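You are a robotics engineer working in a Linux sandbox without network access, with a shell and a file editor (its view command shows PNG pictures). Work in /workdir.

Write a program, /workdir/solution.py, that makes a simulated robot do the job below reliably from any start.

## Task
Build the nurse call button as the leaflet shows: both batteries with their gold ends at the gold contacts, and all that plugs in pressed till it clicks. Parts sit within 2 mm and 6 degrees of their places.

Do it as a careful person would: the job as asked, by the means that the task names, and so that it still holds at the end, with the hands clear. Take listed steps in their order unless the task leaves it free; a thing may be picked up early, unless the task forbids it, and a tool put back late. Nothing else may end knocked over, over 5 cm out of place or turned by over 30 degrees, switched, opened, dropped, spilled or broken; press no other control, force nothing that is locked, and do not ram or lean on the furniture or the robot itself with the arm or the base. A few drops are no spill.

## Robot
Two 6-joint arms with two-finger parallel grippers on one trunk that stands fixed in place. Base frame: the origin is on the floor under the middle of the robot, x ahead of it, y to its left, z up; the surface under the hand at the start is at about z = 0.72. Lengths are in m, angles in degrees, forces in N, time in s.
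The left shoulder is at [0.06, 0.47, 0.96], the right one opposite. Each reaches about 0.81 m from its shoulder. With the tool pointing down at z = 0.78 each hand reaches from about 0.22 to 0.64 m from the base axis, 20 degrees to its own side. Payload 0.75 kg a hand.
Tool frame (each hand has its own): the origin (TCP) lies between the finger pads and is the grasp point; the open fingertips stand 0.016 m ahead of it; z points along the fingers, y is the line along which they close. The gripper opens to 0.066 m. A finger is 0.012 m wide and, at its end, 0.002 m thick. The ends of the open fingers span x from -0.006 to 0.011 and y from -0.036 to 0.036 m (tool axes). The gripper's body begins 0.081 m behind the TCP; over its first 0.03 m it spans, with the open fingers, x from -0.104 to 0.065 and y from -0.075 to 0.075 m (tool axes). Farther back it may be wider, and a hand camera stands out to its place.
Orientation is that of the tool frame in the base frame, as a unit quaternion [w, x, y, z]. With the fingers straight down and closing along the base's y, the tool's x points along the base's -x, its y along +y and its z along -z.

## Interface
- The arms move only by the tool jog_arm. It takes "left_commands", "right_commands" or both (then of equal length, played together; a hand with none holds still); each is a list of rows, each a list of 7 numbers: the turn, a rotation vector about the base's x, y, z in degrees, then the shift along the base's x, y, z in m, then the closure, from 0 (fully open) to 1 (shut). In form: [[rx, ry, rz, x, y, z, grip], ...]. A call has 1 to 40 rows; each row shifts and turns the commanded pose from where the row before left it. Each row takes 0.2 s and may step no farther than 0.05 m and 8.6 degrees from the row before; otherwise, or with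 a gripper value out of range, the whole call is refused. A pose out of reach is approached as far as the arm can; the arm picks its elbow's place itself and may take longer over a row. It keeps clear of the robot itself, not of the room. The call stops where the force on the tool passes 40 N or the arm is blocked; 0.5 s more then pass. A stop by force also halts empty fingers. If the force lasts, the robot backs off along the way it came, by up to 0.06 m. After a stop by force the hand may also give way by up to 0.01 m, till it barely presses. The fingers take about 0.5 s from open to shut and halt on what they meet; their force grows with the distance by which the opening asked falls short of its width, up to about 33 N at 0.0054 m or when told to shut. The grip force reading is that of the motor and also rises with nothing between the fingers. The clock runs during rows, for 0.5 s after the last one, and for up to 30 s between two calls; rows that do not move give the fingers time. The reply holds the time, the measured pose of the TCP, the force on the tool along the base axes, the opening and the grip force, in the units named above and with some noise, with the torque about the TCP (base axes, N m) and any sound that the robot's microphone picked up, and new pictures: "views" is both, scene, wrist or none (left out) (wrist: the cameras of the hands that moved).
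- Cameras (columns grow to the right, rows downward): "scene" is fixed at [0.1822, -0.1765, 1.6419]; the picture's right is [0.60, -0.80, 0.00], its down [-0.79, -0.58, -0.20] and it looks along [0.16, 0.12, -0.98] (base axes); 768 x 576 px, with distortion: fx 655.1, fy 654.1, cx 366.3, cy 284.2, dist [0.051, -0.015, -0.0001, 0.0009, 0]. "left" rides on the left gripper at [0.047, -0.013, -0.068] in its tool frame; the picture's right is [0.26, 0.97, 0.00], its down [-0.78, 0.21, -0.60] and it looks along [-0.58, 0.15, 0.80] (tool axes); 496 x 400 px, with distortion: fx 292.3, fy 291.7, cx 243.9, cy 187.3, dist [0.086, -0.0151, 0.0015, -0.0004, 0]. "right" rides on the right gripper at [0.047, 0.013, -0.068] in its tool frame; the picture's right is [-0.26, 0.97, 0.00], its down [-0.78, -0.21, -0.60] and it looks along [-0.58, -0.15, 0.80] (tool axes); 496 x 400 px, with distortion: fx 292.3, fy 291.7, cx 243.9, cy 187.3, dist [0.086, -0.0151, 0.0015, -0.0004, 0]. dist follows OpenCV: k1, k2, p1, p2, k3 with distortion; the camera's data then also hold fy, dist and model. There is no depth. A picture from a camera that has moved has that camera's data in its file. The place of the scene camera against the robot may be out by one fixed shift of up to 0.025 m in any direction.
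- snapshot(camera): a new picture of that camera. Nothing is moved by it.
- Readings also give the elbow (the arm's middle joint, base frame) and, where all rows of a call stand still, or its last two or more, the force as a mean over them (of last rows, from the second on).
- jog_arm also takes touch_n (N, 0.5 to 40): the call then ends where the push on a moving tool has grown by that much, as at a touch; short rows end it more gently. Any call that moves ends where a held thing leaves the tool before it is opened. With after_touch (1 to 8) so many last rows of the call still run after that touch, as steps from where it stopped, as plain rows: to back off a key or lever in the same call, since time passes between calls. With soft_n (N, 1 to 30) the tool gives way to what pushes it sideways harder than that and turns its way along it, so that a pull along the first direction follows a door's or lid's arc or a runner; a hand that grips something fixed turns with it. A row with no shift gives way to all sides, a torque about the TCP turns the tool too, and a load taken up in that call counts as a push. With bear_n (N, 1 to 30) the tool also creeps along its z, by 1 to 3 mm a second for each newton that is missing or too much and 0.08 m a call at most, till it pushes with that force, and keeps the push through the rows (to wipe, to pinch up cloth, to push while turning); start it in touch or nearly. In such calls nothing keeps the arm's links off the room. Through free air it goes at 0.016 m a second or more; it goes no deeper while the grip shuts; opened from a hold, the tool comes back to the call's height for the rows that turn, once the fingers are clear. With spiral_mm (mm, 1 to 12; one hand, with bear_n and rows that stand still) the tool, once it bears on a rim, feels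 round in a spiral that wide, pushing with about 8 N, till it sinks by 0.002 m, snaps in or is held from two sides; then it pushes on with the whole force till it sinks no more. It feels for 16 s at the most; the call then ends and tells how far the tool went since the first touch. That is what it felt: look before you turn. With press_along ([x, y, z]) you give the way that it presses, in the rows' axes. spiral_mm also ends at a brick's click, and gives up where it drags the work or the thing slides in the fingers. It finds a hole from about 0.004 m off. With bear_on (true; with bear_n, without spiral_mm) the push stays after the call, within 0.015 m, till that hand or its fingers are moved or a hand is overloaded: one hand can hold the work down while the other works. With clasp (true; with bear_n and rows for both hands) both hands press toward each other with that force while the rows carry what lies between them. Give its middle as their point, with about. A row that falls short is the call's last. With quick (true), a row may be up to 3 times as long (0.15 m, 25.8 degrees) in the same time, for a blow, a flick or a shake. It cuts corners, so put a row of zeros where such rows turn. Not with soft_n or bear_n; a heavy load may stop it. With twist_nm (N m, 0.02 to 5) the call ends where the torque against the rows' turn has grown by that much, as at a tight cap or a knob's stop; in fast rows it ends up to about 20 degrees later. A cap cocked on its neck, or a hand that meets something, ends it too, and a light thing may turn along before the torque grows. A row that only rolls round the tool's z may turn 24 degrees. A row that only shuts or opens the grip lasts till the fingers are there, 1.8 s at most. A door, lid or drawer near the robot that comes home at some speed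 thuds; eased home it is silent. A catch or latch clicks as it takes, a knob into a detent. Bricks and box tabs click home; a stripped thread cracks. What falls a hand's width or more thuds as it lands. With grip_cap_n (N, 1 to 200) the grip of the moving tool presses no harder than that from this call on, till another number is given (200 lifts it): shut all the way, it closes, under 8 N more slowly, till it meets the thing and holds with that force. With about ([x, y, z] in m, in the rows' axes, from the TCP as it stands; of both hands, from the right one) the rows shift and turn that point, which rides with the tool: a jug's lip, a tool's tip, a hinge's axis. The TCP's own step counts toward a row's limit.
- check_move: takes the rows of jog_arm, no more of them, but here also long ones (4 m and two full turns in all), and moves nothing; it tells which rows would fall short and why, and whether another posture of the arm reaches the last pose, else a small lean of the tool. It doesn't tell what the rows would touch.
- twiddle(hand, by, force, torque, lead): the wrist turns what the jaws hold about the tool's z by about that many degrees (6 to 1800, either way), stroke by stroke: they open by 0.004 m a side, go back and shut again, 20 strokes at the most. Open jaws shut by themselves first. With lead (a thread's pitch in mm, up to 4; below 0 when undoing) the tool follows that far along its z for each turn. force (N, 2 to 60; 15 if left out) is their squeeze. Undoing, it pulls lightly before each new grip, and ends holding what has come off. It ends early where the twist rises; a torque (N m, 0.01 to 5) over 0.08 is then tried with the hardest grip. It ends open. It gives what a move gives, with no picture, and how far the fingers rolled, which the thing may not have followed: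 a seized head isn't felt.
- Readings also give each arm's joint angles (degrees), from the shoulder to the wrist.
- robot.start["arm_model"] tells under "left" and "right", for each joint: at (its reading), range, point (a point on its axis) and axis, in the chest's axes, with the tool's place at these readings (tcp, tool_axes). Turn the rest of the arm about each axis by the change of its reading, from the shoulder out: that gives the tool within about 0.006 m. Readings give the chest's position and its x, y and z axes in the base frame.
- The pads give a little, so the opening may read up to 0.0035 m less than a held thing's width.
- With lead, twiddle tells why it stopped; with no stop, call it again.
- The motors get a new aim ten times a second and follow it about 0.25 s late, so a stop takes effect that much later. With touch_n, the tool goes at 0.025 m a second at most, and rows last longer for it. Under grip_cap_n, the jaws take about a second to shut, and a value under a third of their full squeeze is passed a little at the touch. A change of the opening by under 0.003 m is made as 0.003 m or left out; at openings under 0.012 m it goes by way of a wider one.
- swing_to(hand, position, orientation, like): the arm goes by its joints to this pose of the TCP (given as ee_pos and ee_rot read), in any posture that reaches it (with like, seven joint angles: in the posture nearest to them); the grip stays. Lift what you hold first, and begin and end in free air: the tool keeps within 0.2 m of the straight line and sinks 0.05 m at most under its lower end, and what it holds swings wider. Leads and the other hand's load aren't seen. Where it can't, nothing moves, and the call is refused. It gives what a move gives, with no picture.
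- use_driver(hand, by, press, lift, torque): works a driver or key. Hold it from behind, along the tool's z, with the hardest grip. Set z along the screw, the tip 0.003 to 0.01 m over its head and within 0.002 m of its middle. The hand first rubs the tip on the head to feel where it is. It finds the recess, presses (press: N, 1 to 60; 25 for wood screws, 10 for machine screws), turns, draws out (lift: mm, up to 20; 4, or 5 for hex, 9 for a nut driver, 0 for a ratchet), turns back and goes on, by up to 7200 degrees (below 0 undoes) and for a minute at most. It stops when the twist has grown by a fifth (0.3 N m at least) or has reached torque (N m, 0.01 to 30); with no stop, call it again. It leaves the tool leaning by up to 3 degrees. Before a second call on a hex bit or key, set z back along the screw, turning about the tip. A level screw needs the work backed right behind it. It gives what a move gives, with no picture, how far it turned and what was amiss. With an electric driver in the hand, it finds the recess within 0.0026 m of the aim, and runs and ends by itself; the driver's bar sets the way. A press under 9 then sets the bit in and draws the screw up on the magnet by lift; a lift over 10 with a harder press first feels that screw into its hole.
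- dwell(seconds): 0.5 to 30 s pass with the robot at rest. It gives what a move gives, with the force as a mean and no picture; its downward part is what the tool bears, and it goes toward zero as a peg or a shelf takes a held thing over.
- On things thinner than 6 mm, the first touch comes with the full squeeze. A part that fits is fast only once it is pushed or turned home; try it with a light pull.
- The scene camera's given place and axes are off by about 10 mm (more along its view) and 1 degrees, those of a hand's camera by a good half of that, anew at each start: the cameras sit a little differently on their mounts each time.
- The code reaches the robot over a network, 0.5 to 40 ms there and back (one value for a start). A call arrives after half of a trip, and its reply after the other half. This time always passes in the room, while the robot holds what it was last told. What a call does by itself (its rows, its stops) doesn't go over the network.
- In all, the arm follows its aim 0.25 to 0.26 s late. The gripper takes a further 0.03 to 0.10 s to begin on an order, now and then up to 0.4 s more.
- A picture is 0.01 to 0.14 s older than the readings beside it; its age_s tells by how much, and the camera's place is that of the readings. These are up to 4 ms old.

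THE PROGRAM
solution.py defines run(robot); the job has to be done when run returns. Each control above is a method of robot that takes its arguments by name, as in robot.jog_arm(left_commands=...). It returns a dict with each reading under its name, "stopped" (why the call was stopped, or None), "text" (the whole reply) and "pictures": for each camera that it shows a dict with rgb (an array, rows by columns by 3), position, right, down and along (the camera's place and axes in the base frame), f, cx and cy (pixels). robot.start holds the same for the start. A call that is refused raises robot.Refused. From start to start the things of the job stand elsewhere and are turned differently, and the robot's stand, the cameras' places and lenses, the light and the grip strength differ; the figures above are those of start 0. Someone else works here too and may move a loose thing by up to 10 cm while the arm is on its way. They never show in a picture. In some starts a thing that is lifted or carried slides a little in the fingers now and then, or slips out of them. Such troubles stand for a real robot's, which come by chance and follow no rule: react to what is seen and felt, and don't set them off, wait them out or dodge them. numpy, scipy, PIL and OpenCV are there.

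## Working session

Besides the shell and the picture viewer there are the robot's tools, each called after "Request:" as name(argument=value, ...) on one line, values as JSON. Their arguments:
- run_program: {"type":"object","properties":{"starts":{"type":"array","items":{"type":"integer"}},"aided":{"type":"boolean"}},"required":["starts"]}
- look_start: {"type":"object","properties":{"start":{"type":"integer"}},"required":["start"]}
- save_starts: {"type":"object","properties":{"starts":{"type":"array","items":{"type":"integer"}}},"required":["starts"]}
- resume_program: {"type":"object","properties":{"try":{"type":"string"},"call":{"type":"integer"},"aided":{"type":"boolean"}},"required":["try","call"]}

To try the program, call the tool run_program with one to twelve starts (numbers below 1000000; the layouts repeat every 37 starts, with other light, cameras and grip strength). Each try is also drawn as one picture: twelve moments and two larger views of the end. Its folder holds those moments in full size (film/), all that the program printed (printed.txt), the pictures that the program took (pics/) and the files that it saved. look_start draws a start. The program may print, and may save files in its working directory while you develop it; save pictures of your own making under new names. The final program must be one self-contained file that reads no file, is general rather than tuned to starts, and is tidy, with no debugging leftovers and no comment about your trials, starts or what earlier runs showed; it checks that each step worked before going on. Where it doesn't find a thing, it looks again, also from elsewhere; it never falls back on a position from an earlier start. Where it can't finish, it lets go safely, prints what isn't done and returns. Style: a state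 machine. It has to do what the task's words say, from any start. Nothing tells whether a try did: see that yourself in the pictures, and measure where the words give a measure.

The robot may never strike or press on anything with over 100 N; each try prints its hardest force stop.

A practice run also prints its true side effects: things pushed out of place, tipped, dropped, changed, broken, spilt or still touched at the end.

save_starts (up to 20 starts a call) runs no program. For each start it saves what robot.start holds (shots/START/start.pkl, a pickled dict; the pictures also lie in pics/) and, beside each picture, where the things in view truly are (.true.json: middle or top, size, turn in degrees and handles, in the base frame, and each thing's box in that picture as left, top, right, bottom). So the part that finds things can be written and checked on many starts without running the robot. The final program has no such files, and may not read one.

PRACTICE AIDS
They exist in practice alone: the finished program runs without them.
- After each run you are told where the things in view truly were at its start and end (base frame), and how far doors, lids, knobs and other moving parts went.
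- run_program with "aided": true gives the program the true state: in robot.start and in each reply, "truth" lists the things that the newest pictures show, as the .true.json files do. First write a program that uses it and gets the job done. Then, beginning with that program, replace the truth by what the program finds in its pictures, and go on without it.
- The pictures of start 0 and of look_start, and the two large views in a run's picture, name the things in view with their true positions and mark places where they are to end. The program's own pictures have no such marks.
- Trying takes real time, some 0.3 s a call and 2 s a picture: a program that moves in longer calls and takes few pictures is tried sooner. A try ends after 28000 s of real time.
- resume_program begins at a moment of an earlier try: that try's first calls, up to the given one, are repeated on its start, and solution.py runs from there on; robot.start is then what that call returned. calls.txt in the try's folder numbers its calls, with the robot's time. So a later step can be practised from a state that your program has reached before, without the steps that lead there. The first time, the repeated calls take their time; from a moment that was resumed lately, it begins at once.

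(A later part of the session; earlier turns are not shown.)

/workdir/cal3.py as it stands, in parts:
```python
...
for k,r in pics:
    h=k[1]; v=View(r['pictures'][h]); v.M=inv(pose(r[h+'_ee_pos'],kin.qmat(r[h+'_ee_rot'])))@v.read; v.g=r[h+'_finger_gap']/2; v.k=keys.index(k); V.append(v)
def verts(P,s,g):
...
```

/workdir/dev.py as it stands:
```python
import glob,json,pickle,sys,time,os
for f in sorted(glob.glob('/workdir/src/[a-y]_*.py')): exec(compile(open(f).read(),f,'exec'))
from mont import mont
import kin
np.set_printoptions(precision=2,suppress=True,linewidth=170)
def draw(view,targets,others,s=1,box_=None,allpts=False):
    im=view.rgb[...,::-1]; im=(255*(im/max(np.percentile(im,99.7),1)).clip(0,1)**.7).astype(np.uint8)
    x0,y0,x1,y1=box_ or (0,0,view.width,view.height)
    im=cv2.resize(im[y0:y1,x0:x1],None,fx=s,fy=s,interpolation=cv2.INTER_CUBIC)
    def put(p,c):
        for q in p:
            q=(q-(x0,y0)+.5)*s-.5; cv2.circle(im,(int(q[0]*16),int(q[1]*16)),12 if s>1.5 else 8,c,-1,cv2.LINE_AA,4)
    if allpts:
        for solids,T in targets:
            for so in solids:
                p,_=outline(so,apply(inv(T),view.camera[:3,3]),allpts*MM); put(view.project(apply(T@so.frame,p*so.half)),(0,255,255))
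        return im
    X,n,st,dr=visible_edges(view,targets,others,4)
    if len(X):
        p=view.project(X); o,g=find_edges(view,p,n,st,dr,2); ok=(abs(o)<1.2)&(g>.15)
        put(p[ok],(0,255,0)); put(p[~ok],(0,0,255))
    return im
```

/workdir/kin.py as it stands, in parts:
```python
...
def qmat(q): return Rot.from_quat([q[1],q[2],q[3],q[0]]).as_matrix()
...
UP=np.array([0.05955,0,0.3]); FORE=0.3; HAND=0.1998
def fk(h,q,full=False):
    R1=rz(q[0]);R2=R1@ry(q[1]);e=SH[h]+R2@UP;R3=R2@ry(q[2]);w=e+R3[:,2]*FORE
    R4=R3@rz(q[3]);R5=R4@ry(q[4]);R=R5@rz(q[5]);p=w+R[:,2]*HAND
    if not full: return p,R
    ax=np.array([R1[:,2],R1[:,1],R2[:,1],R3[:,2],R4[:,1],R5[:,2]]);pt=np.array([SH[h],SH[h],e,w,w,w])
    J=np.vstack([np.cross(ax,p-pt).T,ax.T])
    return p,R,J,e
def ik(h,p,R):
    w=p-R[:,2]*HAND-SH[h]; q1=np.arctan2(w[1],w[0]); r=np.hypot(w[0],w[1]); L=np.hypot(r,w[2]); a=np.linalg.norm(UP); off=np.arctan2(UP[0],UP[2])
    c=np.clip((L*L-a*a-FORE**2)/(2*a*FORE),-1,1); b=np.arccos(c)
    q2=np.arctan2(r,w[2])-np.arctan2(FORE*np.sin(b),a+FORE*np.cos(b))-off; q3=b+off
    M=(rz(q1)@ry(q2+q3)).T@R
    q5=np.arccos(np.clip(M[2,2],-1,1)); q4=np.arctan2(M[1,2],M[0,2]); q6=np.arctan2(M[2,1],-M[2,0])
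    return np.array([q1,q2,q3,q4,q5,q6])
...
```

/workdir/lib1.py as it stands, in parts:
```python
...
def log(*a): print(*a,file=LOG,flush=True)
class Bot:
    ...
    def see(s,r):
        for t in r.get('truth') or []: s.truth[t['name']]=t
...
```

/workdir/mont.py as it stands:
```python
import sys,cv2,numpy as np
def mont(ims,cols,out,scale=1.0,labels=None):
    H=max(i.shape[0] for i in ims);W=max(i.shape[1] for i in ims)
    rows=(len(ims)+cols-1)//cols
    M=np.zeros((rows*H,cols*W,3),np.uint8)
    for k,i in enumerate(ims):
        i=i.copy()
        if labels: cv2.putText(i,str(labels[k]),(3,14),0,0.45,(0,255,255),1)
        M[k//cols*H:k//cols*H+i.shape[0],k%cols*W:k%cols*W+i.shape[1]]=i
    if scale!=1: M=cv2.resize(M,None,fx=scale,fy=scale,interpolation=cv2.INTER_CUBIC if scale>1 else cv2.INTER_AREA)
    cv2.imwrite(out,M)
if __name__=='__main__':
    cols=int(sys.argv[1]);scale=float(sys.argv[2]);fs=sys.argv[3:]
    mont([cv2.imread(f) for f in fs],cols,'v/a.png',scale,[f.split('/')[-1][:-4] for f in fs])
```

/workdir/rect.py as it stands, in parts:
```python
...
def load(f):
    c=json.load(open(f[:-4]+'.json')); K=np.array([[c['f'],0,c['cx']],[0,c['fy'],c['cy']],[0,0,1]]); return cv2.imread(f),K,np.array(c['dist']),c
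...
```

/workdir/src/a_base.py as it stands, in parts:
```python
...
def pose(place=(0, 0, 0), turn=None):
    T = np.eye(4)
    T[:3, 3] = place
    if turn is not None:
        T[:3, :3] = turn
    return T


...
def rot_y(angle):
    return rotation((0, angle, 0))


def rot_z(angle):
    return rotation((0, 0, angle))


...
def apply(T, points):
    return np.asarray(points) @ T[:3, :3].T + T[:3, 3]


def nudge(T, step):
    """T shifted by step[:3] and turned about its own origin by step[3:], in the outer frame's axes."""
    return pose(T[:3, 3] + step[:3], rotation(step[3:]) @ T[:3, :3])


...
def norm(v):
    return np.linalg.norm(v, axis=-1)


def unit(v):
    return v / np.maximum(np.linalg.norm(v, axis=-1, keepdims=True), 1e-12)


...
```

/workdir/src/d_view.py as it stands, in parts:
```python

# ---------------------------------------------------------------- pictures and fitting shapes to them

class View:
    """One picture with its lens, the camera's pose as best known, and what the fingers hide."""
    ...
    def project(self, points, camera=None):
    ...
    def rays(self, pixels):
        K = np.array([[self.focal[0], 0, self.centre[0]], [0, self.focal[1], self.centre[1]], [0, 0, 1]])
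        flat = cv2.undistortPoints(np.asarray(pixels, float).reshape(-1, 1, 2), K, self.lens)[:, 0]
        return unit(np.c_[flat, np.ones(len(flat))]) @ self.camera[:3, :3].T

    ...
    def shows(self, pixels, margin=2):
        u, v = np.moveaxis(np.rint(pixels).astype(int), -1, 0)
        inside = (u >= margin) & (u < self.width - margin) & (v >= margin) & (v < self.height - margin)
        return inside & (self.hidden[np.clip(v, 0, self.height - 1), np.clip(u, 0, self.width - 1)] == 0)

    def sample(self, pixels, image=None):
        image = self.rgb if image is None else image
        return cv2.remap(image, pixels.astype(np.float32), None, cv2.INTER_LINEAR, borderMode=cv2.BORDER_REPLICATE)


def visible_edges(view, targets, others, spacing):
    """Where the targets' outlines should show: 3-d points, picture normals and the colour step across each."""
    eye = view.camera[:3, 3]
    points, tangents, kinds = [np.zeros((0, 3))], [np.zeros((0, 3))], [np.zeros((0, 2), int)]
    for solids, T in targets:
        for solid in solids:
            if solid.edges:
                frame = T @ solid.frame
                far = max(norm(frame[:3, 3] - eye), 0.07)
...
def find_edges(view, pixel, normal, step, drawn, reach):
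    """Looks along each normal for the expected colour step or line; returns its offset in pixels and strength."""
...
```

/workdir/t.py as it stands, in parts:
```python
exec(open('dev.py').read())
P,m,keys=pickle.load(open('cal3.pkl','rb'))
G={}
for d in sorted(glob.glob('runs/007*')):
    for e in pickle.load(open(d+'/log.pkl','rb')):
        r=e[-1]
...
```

```bash
cd /workdir; cat > src/b_shapes.py <<'E'


# ---------------------------------------------------------------- shapes

COLOURS = {
    "purple": (84, 78, 142), "table": (160, 130, 118), "white": (165, 166, 182), "black": (26, 26, 33),
    "green": (22, 92, 60), "gold": (125, 92, 22), "blue": (22, 50, 140), "red": (140, 20, 28),
    "orange": (175, 78, 18), "grey": (95, 95, 104), "hole": (30, 30, 45), "cream": (160, 155, 145),
}
PAINT = {name: k for k, name in enumerate(COLOURS)}
LOG_COLOUR = np.log(np.array(list(COLOURS.values()), float) + 12)
BOX, CYLINDER, BALL = range(3)
PLAIN, MUTE, DRAWN, HOLLOW, SHINY = range(5)
CUBE = np.array([(x, y, z) for x in (-1, 1) for y in (-1, 1) for z in (-1, 1)], float)
FACES = [np.flatnonzero(CUBE[:, axis] == side) for axis in range(3) for side in (-1, 1)]
EDGES = [(*np.intersect1d(FACES[f], FACES[g]), f, g) for f in range(6) for g in range(f // 2 * 2 + 2, 6)]


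class Solid:
    """A box (tapered if `corners` are given), an upright cylinder or an ellipsoid, given in mm.

    The style tells how it shows: PLAIN by its outline, MUTE too faintly to be tracked, DRAWN as a thin printed
    line, HOLLOW as the dark opening of a hole, SHINY by all its edges with any contrast.
    """

    def __init__(self, kind, colour, centre, size, style=PLAIN, turn=None, corners=CUBE):
        self.kind, self.paint, self.style, self.corners = kind, PAINT[colour], style, corners
        self.frame = pose(np.array(centre) * MM, turn)
        self.half = np.array(size) * MM / 2
        faces = np.array([corners[face] for face in {BOX: FACES, CYLINDER: FACES[4:], BALL: FACES[4:]}[kind]])
        normals = unit(np.cross(faces[:, 1] - faces[:, 0], faces[:, 2] - faces[:, 0]))
        self.normals = normals * np.sign((normals * (faces[:, 0] - corners.mean(0))).sum(1))[:, None]
        self.levels = (self.normals * faces[:, 0]).sum(1)


def box(colour, x, y, z, length, width, style=PLAIN):
    return Solid(BOX, colour, (x, y, (z[0] + z[1]) / 2), (length, width, z[1] - z[0]), style)


def disc(colour, x, y, z, diameter, style=PLAIN):
    return Solid(CYLINDER, colour, (x, y, (z[0] + z[1]) / 2), (diameter, diameter, z[1] - z[0]), style)


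def dome(colour, z, height, diameter):
    return Solid(BALL, colour, (0, 0, z), (diameter, diameter, 2 * height))


def wedge(colour, corners, style=PLAIN):
    low, high = corners.min(0), corners.max(0)
    return Solid(BOX, colour, (low + high) / 2, high - low, style, corners=(2 * corners - low - high) / (high - low))


def outline(solid, eye, spacing):
    """Points and tangents, in the solid's unit coordinates, on the edges and limbs that `eye` may see."""
    eye = apply(inv(solid.frame), eye) / solid.half
    front = solid.normals @ eye > solid.levels
    points, tangents = [np.zeros((0, 3))], [np.zeros((0, 3))]

    def steps(length):
        n = int(np.clip(length / spacing, 1, 60))
        return (np.arange(n)[:, None] + 0.5) / n

    def add_line(start, way):
        length = norm(way * solid.half)
        if length > 1.2 * MM:
            points.append(start + steps(length) * way)
            tangents.append(np.broadcast_to(way, points[-1].shape))

    if solid.kind == BOX:
        for a, b, f, g in EDGES:
            if front[f] != front[g] or (solid.style == SHINY and front[f]):
                add_line(solid.corners[a], solid.corners[b] - solid.corners[a])
        return np.vstack(points), np.vstack(tangents)
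    angle = 2 * np.pi * steps(max(2 * np.pi * solid.half[0], 10 * spacing))
    ring, rim = np.c_[np.cos(angle), np.sin(angle), 0 * angle], np.c_[-np.sin(angle), np.cos(angle), 0 * angle]
    if solid.kind == BALL:
        far = norm(eye)
        side = unit(np.cross(eye, np.eye(3)[np.argmin(np.abs(eye))]))
        plane = np.array([side, np.cross(eye / far, side), eye / far])
        return ring @ plane * np.sqrt(1 - far ** -2) + eye / far ** 2, rim @ plane
    for end, seen in zip((-1, 1), front):
        keep = ((ring @ eye > 1) != seen) != (solid.style == HOLLOW)
        points.append(ring[keep] + end * UP)
        tangents.append(rim[keep])
    far = norm(eye[:2])
    if far > 1 and solid.style != HOLLOW:
        for a in np.arctan2(eye[1], eye[0]) + np.array([-1, 1]) * np.arccos(1 / far):
            add_line(np.array([np.cos(a), np.sin(a), -1]), 2 * UP)
    return np.vstack(points), np.vstack(tangents)


def cast(bodies, eye, rays):
    """For each unit ray from `eye`: how far the first solid is, its paint and its body's number.

    A body is a list of solids with a pose.
    """
    depth = np.full(len(rays), np.inf)
    paint, owner = np.full(len(rays), -1), np.full(len(rays), -1)
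    for number, (solids, T) in enumerate(bodies):
        for solid in solids:
            frame = T @ solid.frame
            to_centre = frame[:3, 3] - eye
            near = np.flatnonzero(to_centre @ to_centre - (rays @ to_centre) ** 2 < solid.half @ solid.half)
            if solid.style == DRAWN or not len(near):
                continue
            o = -to_centre @ frame[:3, :3] / solid.half
            d = rays[near] @ frame[:3, :3] / solid.half + 1e-9
            slope = solid.normals @ d.T
            meet = (solid.levels - solid.normals @ o)[:, None] / slope
            enter, leave = np.where(slope < 0, meet, 0).max(0), np.where(slope > 0, meet, np.inf).min(0)
            if solid.kind != BOX:
                o, d = o[:solid.kind + 1], d[:, :solid.kind + 1]
                a, b = (d * d).sum(1), d @ o
                root = np.sqrt(np.maximum(b * b - a * (o @ o - 1), 0))
                first, last = (-b - root) / a, (-b + root) / a
                if solid.style == HOLLOW:
                    leave = np.where((first < enter) & (last > leave), leave, 0)
                else:
                    enter, leave = np.maximum(enter, first), np.minimum(leave, last)
            hit = (enter < leave) & (enter < depth[near])
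            depth[near[hit]], paint[near[hit]], owner[near[hit]] = enter[hit], solid.paint, number
    return depth, paint, owner


def distances(bodies, points, within=0.02):
    """How far each point is from the bodies, negative inside; exact up to `within`."""
    result = np.full(len(points), within)
    low, high = points.min(0) - within, points.max(0) + within
    for solids, T in bodies:
        for solid in solids:
            frame = T @ solid.frame
            extent = np.abs(frame[:3, :3]) @ solid.half
            if solid.style in (DRAWN, HOLLOW) or (frame[:3, 3] + extent < low).any() or (frame[:3, 3] - extent > high).any():
                continue
            p = np.abs((points - frame[:3, 3]) @ frame[:3, :3])
            if solid.kind == BALL:
                far = norm(p / solid.half)
                result = np.minimum(result, (far - 1) * far / np.maximum(norm(p / solid.half ** 2), 1e-9))
                continue
            out = p - solid.half if solid.kind == BOX else np.c_[norm(p[:, :2]), p[:, 2]] - solid.half[1:]
            result = np.minimum(result, norm(np.maximum(out, 0)) + np.minimum(out.max(1), 0))
    return result


def skin(solids, spacing):
    """Points spread over the solids' surfaces."""
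    points = []
    for solid in solids:
        if solid.style in (DRAWN, HOLLOW):
            continue
        grid = np.meshgrid(*[np.linspace(-1, 1, int(2 * half / spacing) + 2) for half in solid.half])
        p = np.stack(grid, -1).reshape(-1, 3)
        p = p[np.abs(p).max(1) == 1]
        if solid.kind == BOX:
            p = ((1 + p[:, None] * CUBE) / 2).prod(2) @ solid.corners
        else:
            bent = p[:, :solid.kind + 1]
            bent[:] = unit(bent) * np.abs(bent).max(1, keepdims=True)
        points.append(apply(solid.frame, p * solid.half))
    return np.vstack(points)
E
cat > src/c_models.py <<'E'


# ---------------------------------------------------------------- the things of the job
# The work board's frame lies on its top under the middle of the nest: x runs toward the battery end, y toward the
# leaflet, z up. Each part's frame lies under the middle of its foot. Sizes are in mm.

PLATE, BOARD_TOP, COVER_TOP = 2.6, 2.0, 27.0
MAT_THICKNESS = 9.0
MAT = [box("purple", 0, -50, (-MAT_THICKNESS, 0), 580, 270),
       box("table", 0, 0, (-40, -MAT_THICKNESS), 3000, 3000, MUTE)]


def back_solids():
    top = PLATE
    solids = [box("white", 0, 0, (top - 0.3, top), 170, 58)]
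    for y in (-12, 12):
        solids += [disc("white", x, y, (top, top + 6), 8, MUTE) for x in (-73, 15)]
        solids.append(box("white", -29, y, (top, top + 6), 8, 8, MUTE))
    solids += [disc("white", x, 12, (top, top + 13), 3.6, MUTE) for x in (-73, 15)]
    solids += [box("white", x, y, (top, top + 6), 8, 3, MUTE) for x in (-78, 78) for y in (-24, 24)]
    for y in (-12.3, 12.3):
        solids.append(box("black", 53, y, (top, top + 6), 40, 10))
        solids += [box("white", x, y, (top + 6, top + 6.1), length, width) for x, length, width in
                   ((46.5, 6, 1.6), (59, 6, 1.6), (59, 1.6, 6))]
        for side in (-1, 1):
            solids += [box("black", 53 + x, y + side * 8.7, (top, top + 16), 6, 2.6) for x in (-15, 15)]
        solids.append(box("gold", 80, y, (top, top + 17), 2.4, 12))
        solids.append(box("grey", 26, y, (top, top + 17), 2.4, 12, MUTE))
    return solids


def board_solids():
    top = BOARD_TOP
    post, ink = (top, top + 6), (top, top + 0.01)
    return [box("green", 0, 0, (0, top), 100, 36),
            *[disc("hole", x, 12, (top, top + 0.05), 4.6) for x in (-44, 44)],
            disc("gold", -35, 0, post, 5, MUTE), disc("white", -35, 0, ink, 15, DRAWN),
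            disc("gold", -11, 0, post, 7, MUTE), disc("white", -11, 0, ink, 18, DRAWN),
            box("gold", 17, 0, post, 6, 6, MUTE), box("white", 17, 0, ink, 16, 16, DRAWN),
            box("gold", 40.5, -5, post, 4, 12, MUTE), box("white", 40.5, -5, ink, 14, 24, DRAWN)]


def rod(colour, x, diameter):
    return Solid(CYLINDER, colour, ((x[0] + x[1]) / 2, 0, 0), (diameter, diameter, x[1] - x[0]), turn=rot_y(90 * DEG))


BACK, BOARD = back_solids(), board_solids()
LAMP = [disc("white", 0, 0, (0, 10), 13), dome("cream", 10, 4, 8)]
BUZZER = [disc("black", 0, 0, (0, 12), 16), disc("grey", 0, 0, (12, 12.05), 3)]
SWITCH = [box("blue", 0, 0, (0, 12), 14, 14), disc("black", 0, 0, (12, 14), 7)]
RADIO = [box("grey", 0, 0, (0, 12), 12, 20, SHINY)]
BATTERY = [rod("blue", (-25, 11), 14), rod("gold", (11, 24.4), 14)]
COVER = [box("white", 0, 0, (0, COVER_TOP - 1.5), 170, 58), box("white", 0, 0, (5, COVER_TOP), 167, 55),
         disc("hole", -12, 0, (COVER_TOP - 2.5, COVER_TOP + 0.02), 24, HOLLOW),
         disc("hole", -64, 0, (COVER_TOP - 2.5, COVER_TOP + 0.02), 11, HOLLOW)]
LENS = [disc("red", 0, 0, (0, 5), 11), disc("red", 0, 0, (5, 15), 18), dome("red", 15, 2, 18)]
KEY = [disc("orange", 0, 0, (0, 5), 24), disc("orange", 0, 0, (5, 14), 36), dome("orange", 14, 3, 36)]


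# ---------------------------------------------------------------- the hand, in its tool frame

WIDEST = 0.066
FINGERTIP = np.array([3.5, 0, 16]) * MM
FINGER_SECTIONS = np.array([  # z; x from, to; y from, to beyond half the opening
    (16, -1.5, 8.45, -0.08, 1.57), (-14, -12.2, 14.5, 2.9, 14.8), (-56, -28, 30, 2.0, 30)])
HAND_BODY = [box("black", -5, 0, (-115, -81), 56, 150, MUTE), box("black", -78, 0, (-135, -81), 52, 50, MUTE),
             box("black", 52, 0, (-92, -64), 28, 52, MUTE), box("black", 0, 0, (-250, -115), 75, 85, MUTE)]


def finger_solids(opening):
    solids = []
    for side in (-1, 1):
        for k, style in enumerate((PLAIN, MUTE)):
            corners = [(section[1 + i], side * (opening / MM / 2 + section[3 + j]), section[0])
                       for i in (0, 1) for j in (0, 1) for section in FINGER_SECTIONS[k:k + 2]]
            solids.append(wedge("black", np.array(corners), style))
    return solids
E
python3 - <<'E'
s=open('/workdir/src/d_view.py').read()
a=s.index('def visible_edges'); 
s=s[:a]+'''    def hide(self, bodies):
        u, v = np.meshgrid(np.arange(0.5, self.width, 2), np.arange(0.5, self.height, 2))
        met = cast(bodies, self.camera[:3, 3], self.rays(np.stack([u, v], -1)))[1].reshape(u.shape) >= 0
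        self.hidden = cv2.dilate(cv2.resize(met.astype(np.uint8), (self.width, self.height)), np.ones((7, 7)))


class Edges:
    """Where the targets' outlines should show: points, picture normals and the colour step along each normal."""

    def __init__(self, view, targets, others, spacing):
        eye = view.camera[:3, 3]
        found = [np.zeros((0, 9))]
        for solids, T in targets:
            for number, solid in enumerate(solids):
                if solid.style != MUTE:
                    frame = T @ solid.frame
                    far = max(norm(frame[:3, 3] - eye), 0.07)
                    p, t = outline(solid, apply(inv(T), eye), spacing * far / view.focal[0])
                    found.append(np.c_[apply(frame, p * solid.half), unit(t * solid.half) @ frame[:3, :3].T,
                                       np.tile((solid.paint, solid.style, number), (len(p), 1))])
        found = np.vstack(found)
        found = found[view.shows(view.project(found[:, :3]), 4) & ((found[:, :3] - eye) @ view.camera[:3, 2] > 0.02)]
        X, tangent, (own, style, number) = found[:, :3], found[:, 3:6], found[:, 6:].astype(int).T
        ray, far = unit(X - eye), norm(X - eye)
        across = unit(np.cross(ray, tangent)) / view.focal[0] * np.where(style == DRAWN, 2, 1.2)[:, None]
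        depth, paint, _ = cast(targets + others, eye, unit(np.vstack([ray - across, ray + across])))
        depth, paint = depth.reshape(2, -1), paint.reshape(2, -1)
        keep = (depth.max(0) > far - np.where(style == HOLLOW, 9, 1.5) * MM) & (depth.min(0) < far + 4 * MM)
        keep &= (paint >= 0).all(0) & (norm(np.cross(ray, tangent)) > 0.25)
        keep &= np.where(style == DRAWN, paint[0] == paint[1],
                         (paint == own).any(0) & ((paint[0] != paint[1]) | (style == SHINY)))
        step = LOG_COLOUR[np.where(style == DRAWN, own, paint[1])] - LOG_COLOUR[paint[0]]
        outward = np.where(style == DRAWN, 0, np.sign(depth[1].clip(0, 9) - depth[0].clip(0, 9)))
        self.points, self.step, self.style, self.solid = X[keep], step[keep], style[keep], number[keep]
        self.outward = (outward * (paint[0] != paint[1]))[keep]
        self.pixels = view.project(self.points)
        normal = unit(view.project(self.points + 1e-4 * tangent[keep]) - self.pixels)[:, ::-1] * (1, -1)
        beside = view.project(self.points + 0.1 * across[keep]) - self.pixels
        self.normals = normal * np.sign((normal * beside).sum(1))[:, None]

    def search(self, view, reach):
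        """Looks along each normal for the expected step or line; returns its offset in pixels and its strength."""
        k = 2 if reach <= 6 else 1
        offsets = np.arange(-reach - 3, reach + 3.01, 1 / k)
        line = self.pixels[:, None] + offsets[:, None] * self.normals[:, None]
        side = (self.normals[:, ::-1] * (1, -1))[:, None] * 1.2
        profile = (view.sample(line - side) + view.sample(line) + view.sample(line + side)) / 3
        logs, drawn = np.log(profile + 12), (self.style == DRAWN)[:, None]
        weight = self.step - 0.6 * self.step.mean(1, keepdims=True)
        weight /= np.maximum((weight * self.step).sum(1, keepdims=True), 0.04)
        level = (logs * weight[:, None]).sum(2)
        ridge = level - np.maximum(np.roll(level, 2 * k, 1), np.roll(level, -2 * k, 1))
        rise = np.where(drawn, ridge, np.roll(level, -k, 1) - np.roll(level, k, 1))
        contrast = 2 * norm(np.roll(logs, -k, 1) - np.roll(logs, k, 1)) - 0.08
        rise = np.minimum(np.where((self.style == SHINY)[:, None], contrast, rise), 1.5)
        rise[~view.shows(line, 0) | (np.abs(offsets) > reach)] = 0
        best = np.argmax(rise * (1 - 0.5 * (offsets / (reach + 1)) ** 2), 1)
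        best = np.clip(best, 3 * k, len(offsets) - 1 - 3 * k)
        rows = np.arange(len(best))
        near = best[:, None] + np.arange(-2 * k, 2 * k + 1)
        colours = profile[rows[:, None], near]
        slope = (np.diff(colours, axis=1) * unit(colours[:, -1] - colours[:, 0])[:, None]).sum(2)
        bright = (colours[:, 1:] + colours[:, :-1]).sum(2)
        peak = np.where(drawn, bright - bright.min(1, keepdims=True), slope)
        peak = np.maximum(peak - 0.4 * peak.max(1, keepdims=True), 0) + 1e-9
        return (peak * (offsets[near][:, 1:] - 0.5 / k)).sum(1) / peak.sum(1), rise[rows, best]


class Fit:
    """A fitted frame, what the picture alone says of it, and how many of the expected edge points were found."""

    def __init__(self, frame, information=np.zeros((6, 6)), found=0, expected=0):
        self.frame, self.information, self.found, self.expected = frame, information, found, expected
        self.support = found / max(expected, 1)


def fit(view, solids, others, frame, prior, reaches=(5, 3, 2), spacing=3.0, start=None):
    """Moves the solids' frame until their edges meet the picture's.

    `prior` is the information matrix that ties the frame to where it was; the search begins at `start`. A seventh
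    unknown takes up how much blur swells or shrinks the whole outline.
    """
    current = frame if start is None else start
    tie = np.diag(np.full(7, 1 / 0.2 ** 2))
    tie[:6, :6] = prior
    for reach in reaches:
        edges = Edges(view, [(solids, current)], others, spacing)
        X = edges.points
        if len(X) < 8:
            return Fit(current)
        offset, strength = edges.search(view, reach)
        pull = ((view.project(X + 1e-5 * np.eye(3)[:, None]) - edges.pixels) * edges.normals).sum(2).T / 1e-5
        J = np.c_[pull, np.cross(X - current[:3, 3], pull), edges.outward]
        trust = np.clip((strength - 0.08) / 0.25, 0, 1) / (0.5 ** 2 * max(1, len(X) / 40))
        away, change = np.r_[gap(current, frame), 0], np.zeros(7)
        for scale in np.geomspace(reach * 1.2, max(0.8, reach * 0.25), 6):
            weight = trust / (1 + ((offset - J @ change) / scale) ** 2) ** 2
            H = (J.T * weight) @ J
            change = np.linalg.solve(H + tie, J.T @ (weight * offset) - tie @ away)
        current = nudge(current, change[:6])
    found = (np.abs(offset - J @ change) < 1.2) & (strength > 0.15)
    return Fit(current, H[:6, :6] - np.outer(H[6, :6], H[6, :6]) / (H[6, 6] + tie[6, 6]), int(found.sum()), len(X))


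def spread(shift, turn):
    """The covariance of independent errors: shifts in mm and turns in degrees, one or three of each."""
    return np.diag(np.r_[np.ones(3) * shift * MM, np.ones(3) * turn * DEG] ** 2)
'''
s=s.replace("borderMode=cv2.BORDER_REPLICATE)\n\n\n    def hide","borderMode=cv2.BORDER_REPLICATE)\n\n    def hide")
open('/workdir/src/d_view.py','w').write(s)
s=open('/workdir/dev.py').read()
s=s.replace("""    X,n,st,dr=visible_edges(view,targets,others,4)
    if len(X):
        p=view.project(X); o,g=find_edges(view,p,n,st,dr,2);""","""    e=Edges(view,targets,others,3)
    if len(e.points):
        p=e.pixels; o,g=e.search(view,2);""")
s+='''
info=lambda a,b: np.linalg.inv(spread(a,b))
def around(view,T,w):
    u,v=np.clip(view.project(T[:3,3]).astype(int),w,(view.width-w,view.height-w)); return (u-w,v-w,u+w,v+w)
'''
open('/workdir/dev.py','w').write(s)
E
cat > t2.py <<'E'
exec(open('dev.py').read())
P,m,keys=pickle.load(open('cal3.pkl','rb')); d='runs/007_start0'
L=pickle.load(open(d+'/log.pkl','rb')); ims=[]
T=lambda r,h: pose(r[h+'_ee_pos'],kin.qmat(r[h+'_ee_rot']))
off={'left':[0.84,-0.58,0.38,-1.52,-0.02,2.91],'right':[-0.42,0.33,-0.8,0.96,0.37,2.27]}
def true(r,h): t=T(r,h); return pose(*kin.fk(h,kin.ik(h,t[:3,3],t[:3,:3])+np.array(off[h])*DEG))
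for k,a,r in L:
    if k=='snap' and len(ims)<5:
        v=View(r['pictures']['right']); v.camera=true(r,'right')@nudge(inv(T(r,'right'))@v.read,m[keys.index((d,'right'))]); t=true(r,'left')
        f=fit(v,finger_solids(.066),[([box('table',0,0,(-3000,3000),3000,10)],pose((0,1,0)))],t,info(4,1),(8,5,3,2)); t=f.frame
        v.rgb=v.rgb.clip(0,110); ims.append(draw(v,[(HAND_BODY+finger_solids(.066),t)],[],2,(150,60,400,300),3))
for i in (4,8,9,15,18,19,20):
    k,a,r=L[i]; h=a[0]
    if not r.get('pictures'): continue
    v=View(r['pictures'][h]); v.camera=nudge(inv(T(r,h))@v.read,m[keys.index((d,h))]); v.hide([(finger_solids(r[h+'_finger_gap']),np.eye(4))])
    im=draw(v,[],[]); cv2.drawContours(im,cv2.findContours(v.hidden,cv2.RETR_LIST,cv2.CHAIN_APPROX_NONE)[0],-1,(0,255,255),1); ims.append(im)
mont(ims,4,'v/a.png',.8)
E
python3 t2.py
```

```text
Traceback (most recent call last):
  File "/workdir/t2.py", line 9, in <module>
    v=View(r['pictures']['right']); v.camera=true(r,'right')@nudge(inv(T(r,'right'))@v.read,m[keys.index((d,'right'))]); t=true(r,'left')
                                             ~~~~^^^^^^^^^^^
  File "/workdir/t2.py", line 6, in true
    def true(r,h): t=T(r,h); return pose(*kin.fk(h,kin.ik(h,t[:3,3],t[:3,:3])+np.array(off[h])*DEG))
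                     ~^^^^^
  File "/workdir/t2.py", line 4, in <lambda>
    T=lambda r,h: pose(r[h+'_ee_pos'],kin.qmat(r[h+'_ee_rot']))
                       ~^^^^^^^^^^^^^
KeyError: 'right_ee_pos'
```

View /workdir/v/a.png

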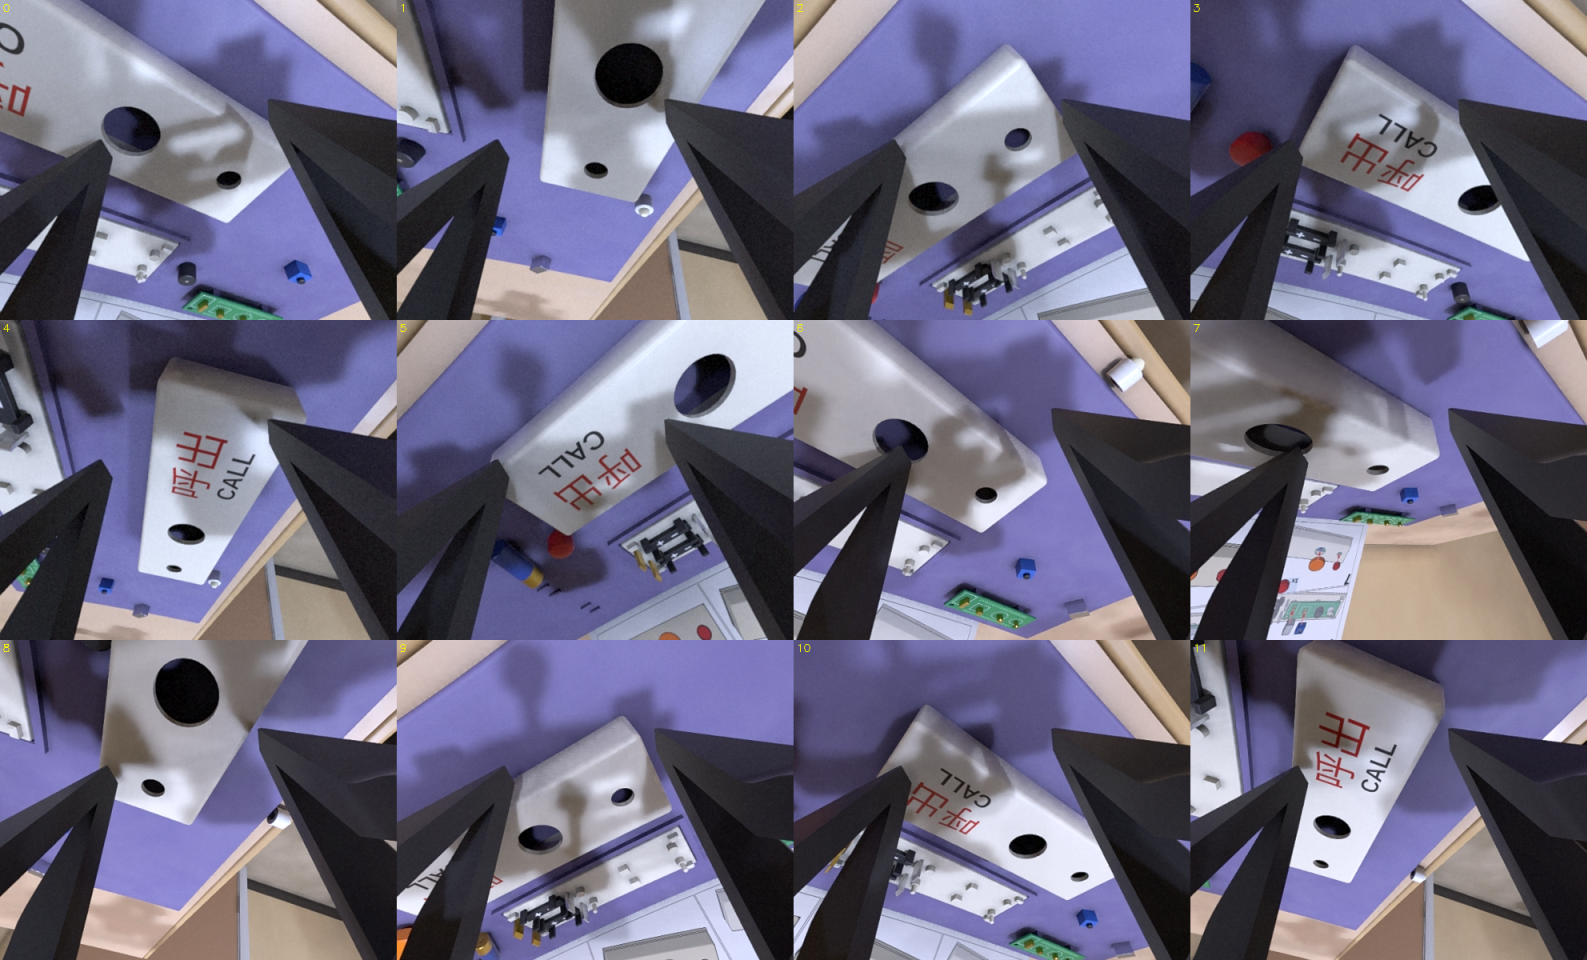

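```bash
cd /workdir; sed -i "s/^for k,a,r in L:/for i,(k,a,r) in enumerate(L):\n    r={**L[i-1][2],**r}/" t2.py; rm v/a.png; python3 t2.py
```

```text
(no output)
```

View /workdir/v/a.png

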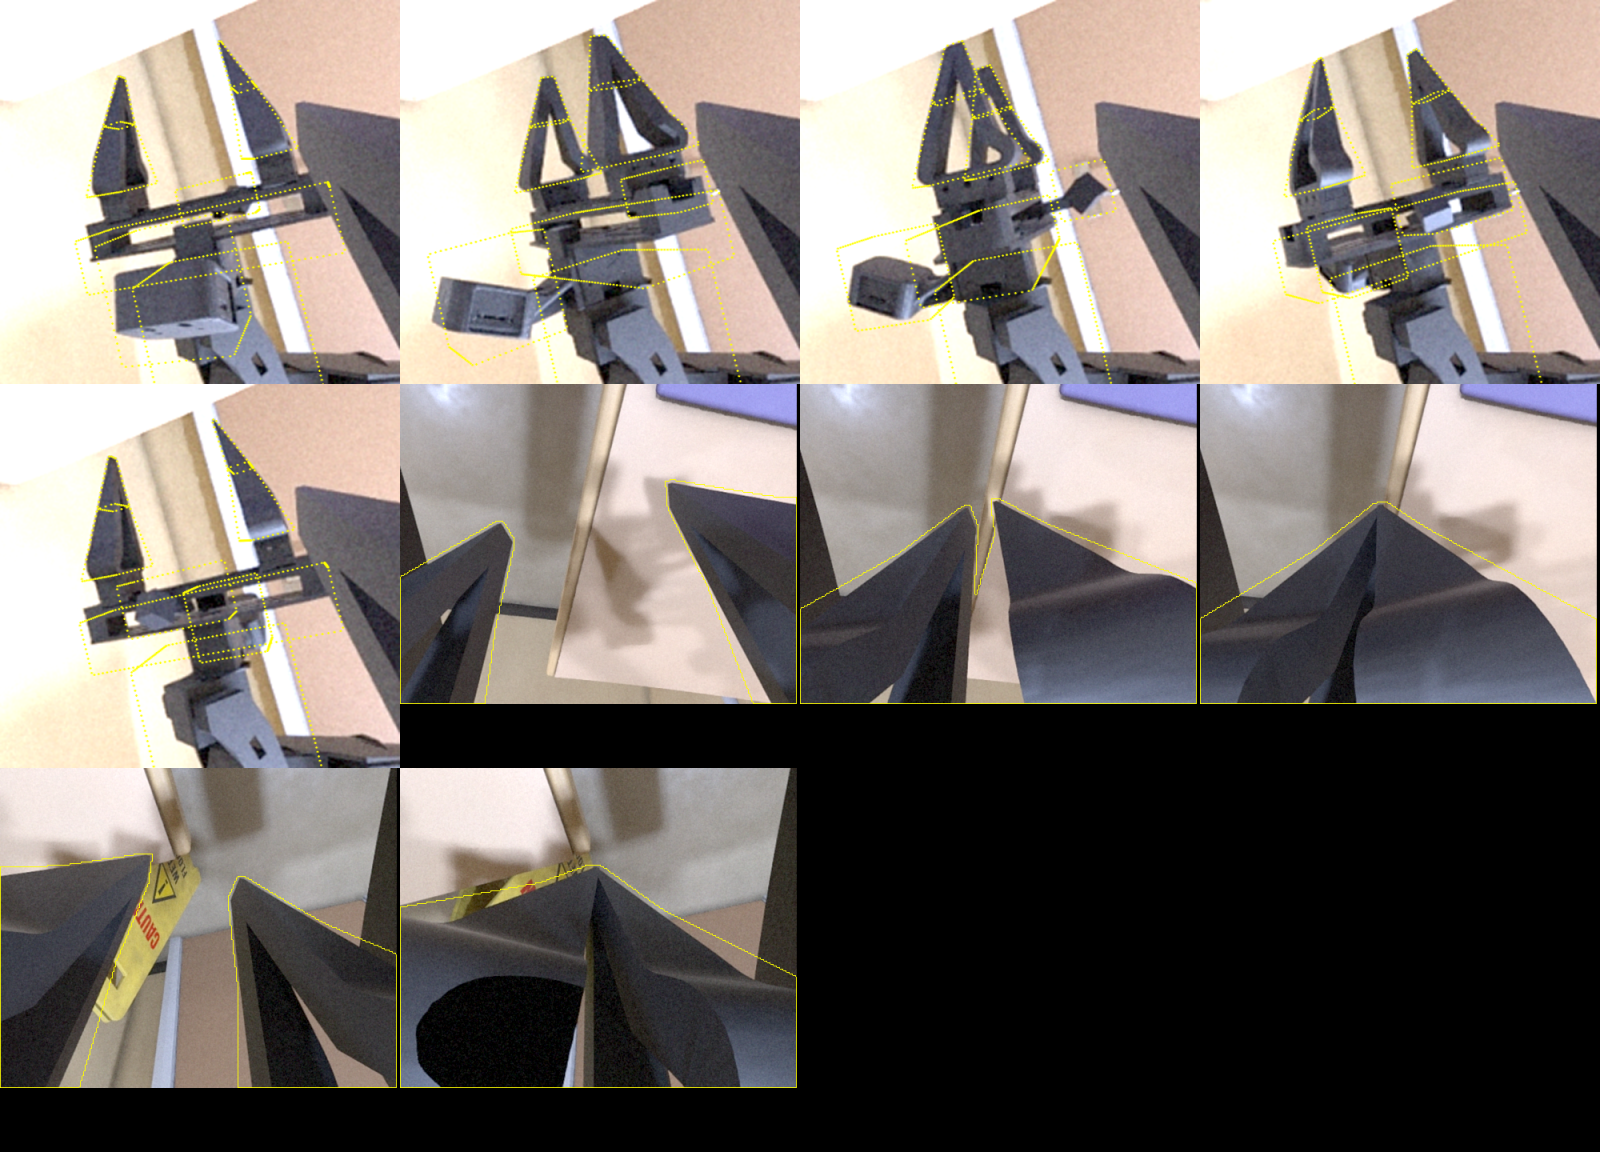

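```bash
cd /workdir; python3 - <<'E'
s=open('src/c_models.py').read()
s=s.replace("(-56, -28, 30, 2.0, 30)","(-56, -28, 33, 6.5, 30)").replace('box("black", -5, 0, (-115, -81), 56, 150, MUTE), box("black", -78, 0, (-135, -81), 52, 50, MUTE)','box("black", -4, 0, (-108, -75), 52, 150, MUTE), box("black", -78, 0, (-135, -86), 50, 50, MUTE)')
open('src/c_models.py','w').write(s)
E
cat > dims.py <<'E'
def fitdims(model,P,obs,sig=1.5,iters=5,prior=None):
    P=np.array(P,float); P0=P.copy(); n=len(P); sig=np.ones(n)*sig
    for it in range(iters):
        H=np.diag(1/sig**2); b=-H@(P-P0); S=model(*P); dS=[model(*(P+.01*e)) for e in np.eye(n)]; sup=[]
        for o in obs:
            v,T,others=o[:3]; pr=info(*(prior or (5,2)))
            f=fit(v,S,others,o[3] if len(o)>3 else T,pr,(3,2),2.5,T); o[1]=T=f.frame; sup.append(f.support)
            e=Edges(v,[(S,T)],others,2.5)
            if len(e.points)<8: continue
            off,g=e.search(v,4 if it<2 else 2); X=e.points
            pull=((v.project(X+1e-5*np.eye(3)[:,None])-e.pixels)*e.normals).sum(2).T/1e-5
            J=np.c_[pull,np.cross(X-T[:3,3],pull)]; Jp=np.zeros((len(X),n))
            for k in set(e.solid):
                m=e.solid==k; u=apply(inv(T@S[k].frame),X[m])/S[k].half
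                for i in range(n): Jp[m,i]=((apply(T@dS[i][k].frame,u*dS[i][k].half)-X[m])*pull[m]).sum(1)/.01
            w=np.clip((g-.08)/.25,0,1)/(1+(off/(2.5 if it<2 else 1))**2)**2/.25/max(1,len(X)/80)
            A=(J.T*w)@J+pr; B=(Jp.T*w)@J; C=B@np.linalg.inv(A)
            H+=(Jp.T*w)@Jp-C@B.T; b+=Jp.T@(w*off)-C@(J.T@(w*off)-(pr@gap(T,o[3]) if len(o)>3 else 0))
        P+=np.linalg.solve(H,b)
    print(P,'\n +-',np.sqrt(np.diag(np.linalg.inv(H))),'support',np.mean(sup).round(2),len(obs)); return model(*P)
E
cat > t2.py <<'E'
exec(open('dev.py').read()); exec(open('dims.py').read())
G=pickle.load(open('parts.pkl','rb')); rng=np.random.default_rng(0); ims=[]
M={'signal lamp':(LAMP,7,lambda h,d,z:[disc("white",0,0,(0,h),13),dome("cream",z,14-z,d)],(10,8,10),40),
'round buzzer':(BUZZER,6,lambda d,h:[disc("black",0,0,(0,h),16),disc("grey",0,0,(h,h+.05),d)],(3,12),40),
'push switch':(SWITCH,7,lambda h,d,t:[box("blue",0,0,(0,h),14,14),disc("black",0,0,(h,t),d)],(12,7,14),40),
'radio module':(RADIO,6,lambda w,h:[box("grey",0,0,(0,h),w,20,SHINY)],(12,12),40),
'battery cell':(BATTERY,0,lambda a,b,d:[rod("blue",(-25,a),14),rod("gold",(a,b),d)],(11,24.4,14),80),
'round call key':(KEY,8.5,lambda a,b,c:[disc("orange",0,0,(0,a),24),disc("orange",0,0,(a,b),36),dome("orange",b,17-b,c)],(5,14,36),80),
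'lamp lens':(LENS,8.5,lambda a,b,c,d:[disc("red",0,0,(0,a),d),disc("red",0,0,(a,b),18),dome("red",b,17-b,c)],(5,15,18,11),40),
'call unit cover':(COVER,13.5,lambda a,b,x1,d1,x2,d2,t,w,l:[box("white",0,0,(0,27-a),l,w),box("white",0,0,(5,27),l-b,w-b),disc("hole",x1,0,(27-t,27.02),d1,HOLLOW),disc("hole",x2,0,(27-t,27.02),d2,HOLLOW)],(1.5,3,-12,24,-64,11,2.5,58,170),190)}
for name,(S,zc,model,P,w) in M.items():
    obs=[]
    for d,h,p,t,cam in G[name]:
        if (t['tilt']>20 and 'lens' not in name) or ('cover' in name and not d.endswith('t0')): continue
        v=View(p); v.camera=cam; v.hidden=cv2.dilate(cv2.morphologyEx((cv2.blur(v.rgb.max(2),(5,5))<45).astype(np.uint8),cv2.MORPH_OPEN,np.ones((45,45))),np.ones((9,9)))
        others=[([box('purple' if t['centre'][2]>.732 else 'table',0,0,(-10,0),3000,3000)],pose((0,0,.71)))]; best=None
        for k in range(12 if t['tilt']<20 else 60):
            T=pose(t['centre'],rot_z(t['yaw']*DEG) if t['tilt']<20 else rot_z(rng.uniform(0,7))@rot_y(np.pi/2))@pose((0,0,-zc*MM))
            f=fit(v,S,others,T,info((8,8,3),(1.5,1.5,4) if t['tilt']<20 else (5,5,20)),(16,10,5,3),4,nudge(T,rng.normal(size=6)*[.004,.004,0,0,0,0]))
            if best is None or f.found*f.support>best[0].found*best[0].support: best=f,T
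        if best[0].support>.5: obs.append([v,best[0].frame,others,best[1]])
    print(name,len(G[name])); S=fitdims(model,P,obs,prior=((8,8,3),(2,2,30)))
    for v,T,o,_ in obs[:2]+obs[-(2 if 'lens' not in name else 6):][:4 if 'lens' in name else 2]: ims.append(draw(v,[(S,T)],o,130/w,around(v,T,w)))
mont(ims,6,'v/a.png')
E
rm v/a.png; python3 t2.py
```

```text
signal lamp 12
[ 9.42  7.99 10.59] 
 +- [0.12 0.06 0.12] support 0.9 6
round buzzer 7
[ 2.82 11.97] 
 +- [0.08 0.11] support 0.77 7
push switch 7
[11.02  6.24 13.58] 
 +- [0.1  0.07 0.13] support 0.95 4
radio module 9
[12.01 11.85] 
 +- [0.06 0.17] support 0.84 3
battery cell 12
[10.7  25.91 14.05] 
 +- [0.09 0.14 0.06] support 0.94 12
round call key 7
[ 6.89 15.03 36.03] 
 +- [0.56 0.57 0.06] support 0.94 7
lamp lens 13
[ 5.04 14.84 17.71 12.47] 
 +- [0.1  0.11 0.05 0.13] support 0.94 13
call unit cover 27
[  0.06   0.05 -12.02  24.4  -64.88  11.93   2.11  56.79 170.62] 
 +- [0.06 0.07 0.12 0.16 0.36 0.15 0.11 0.34 0.92] support 0.92 6
```

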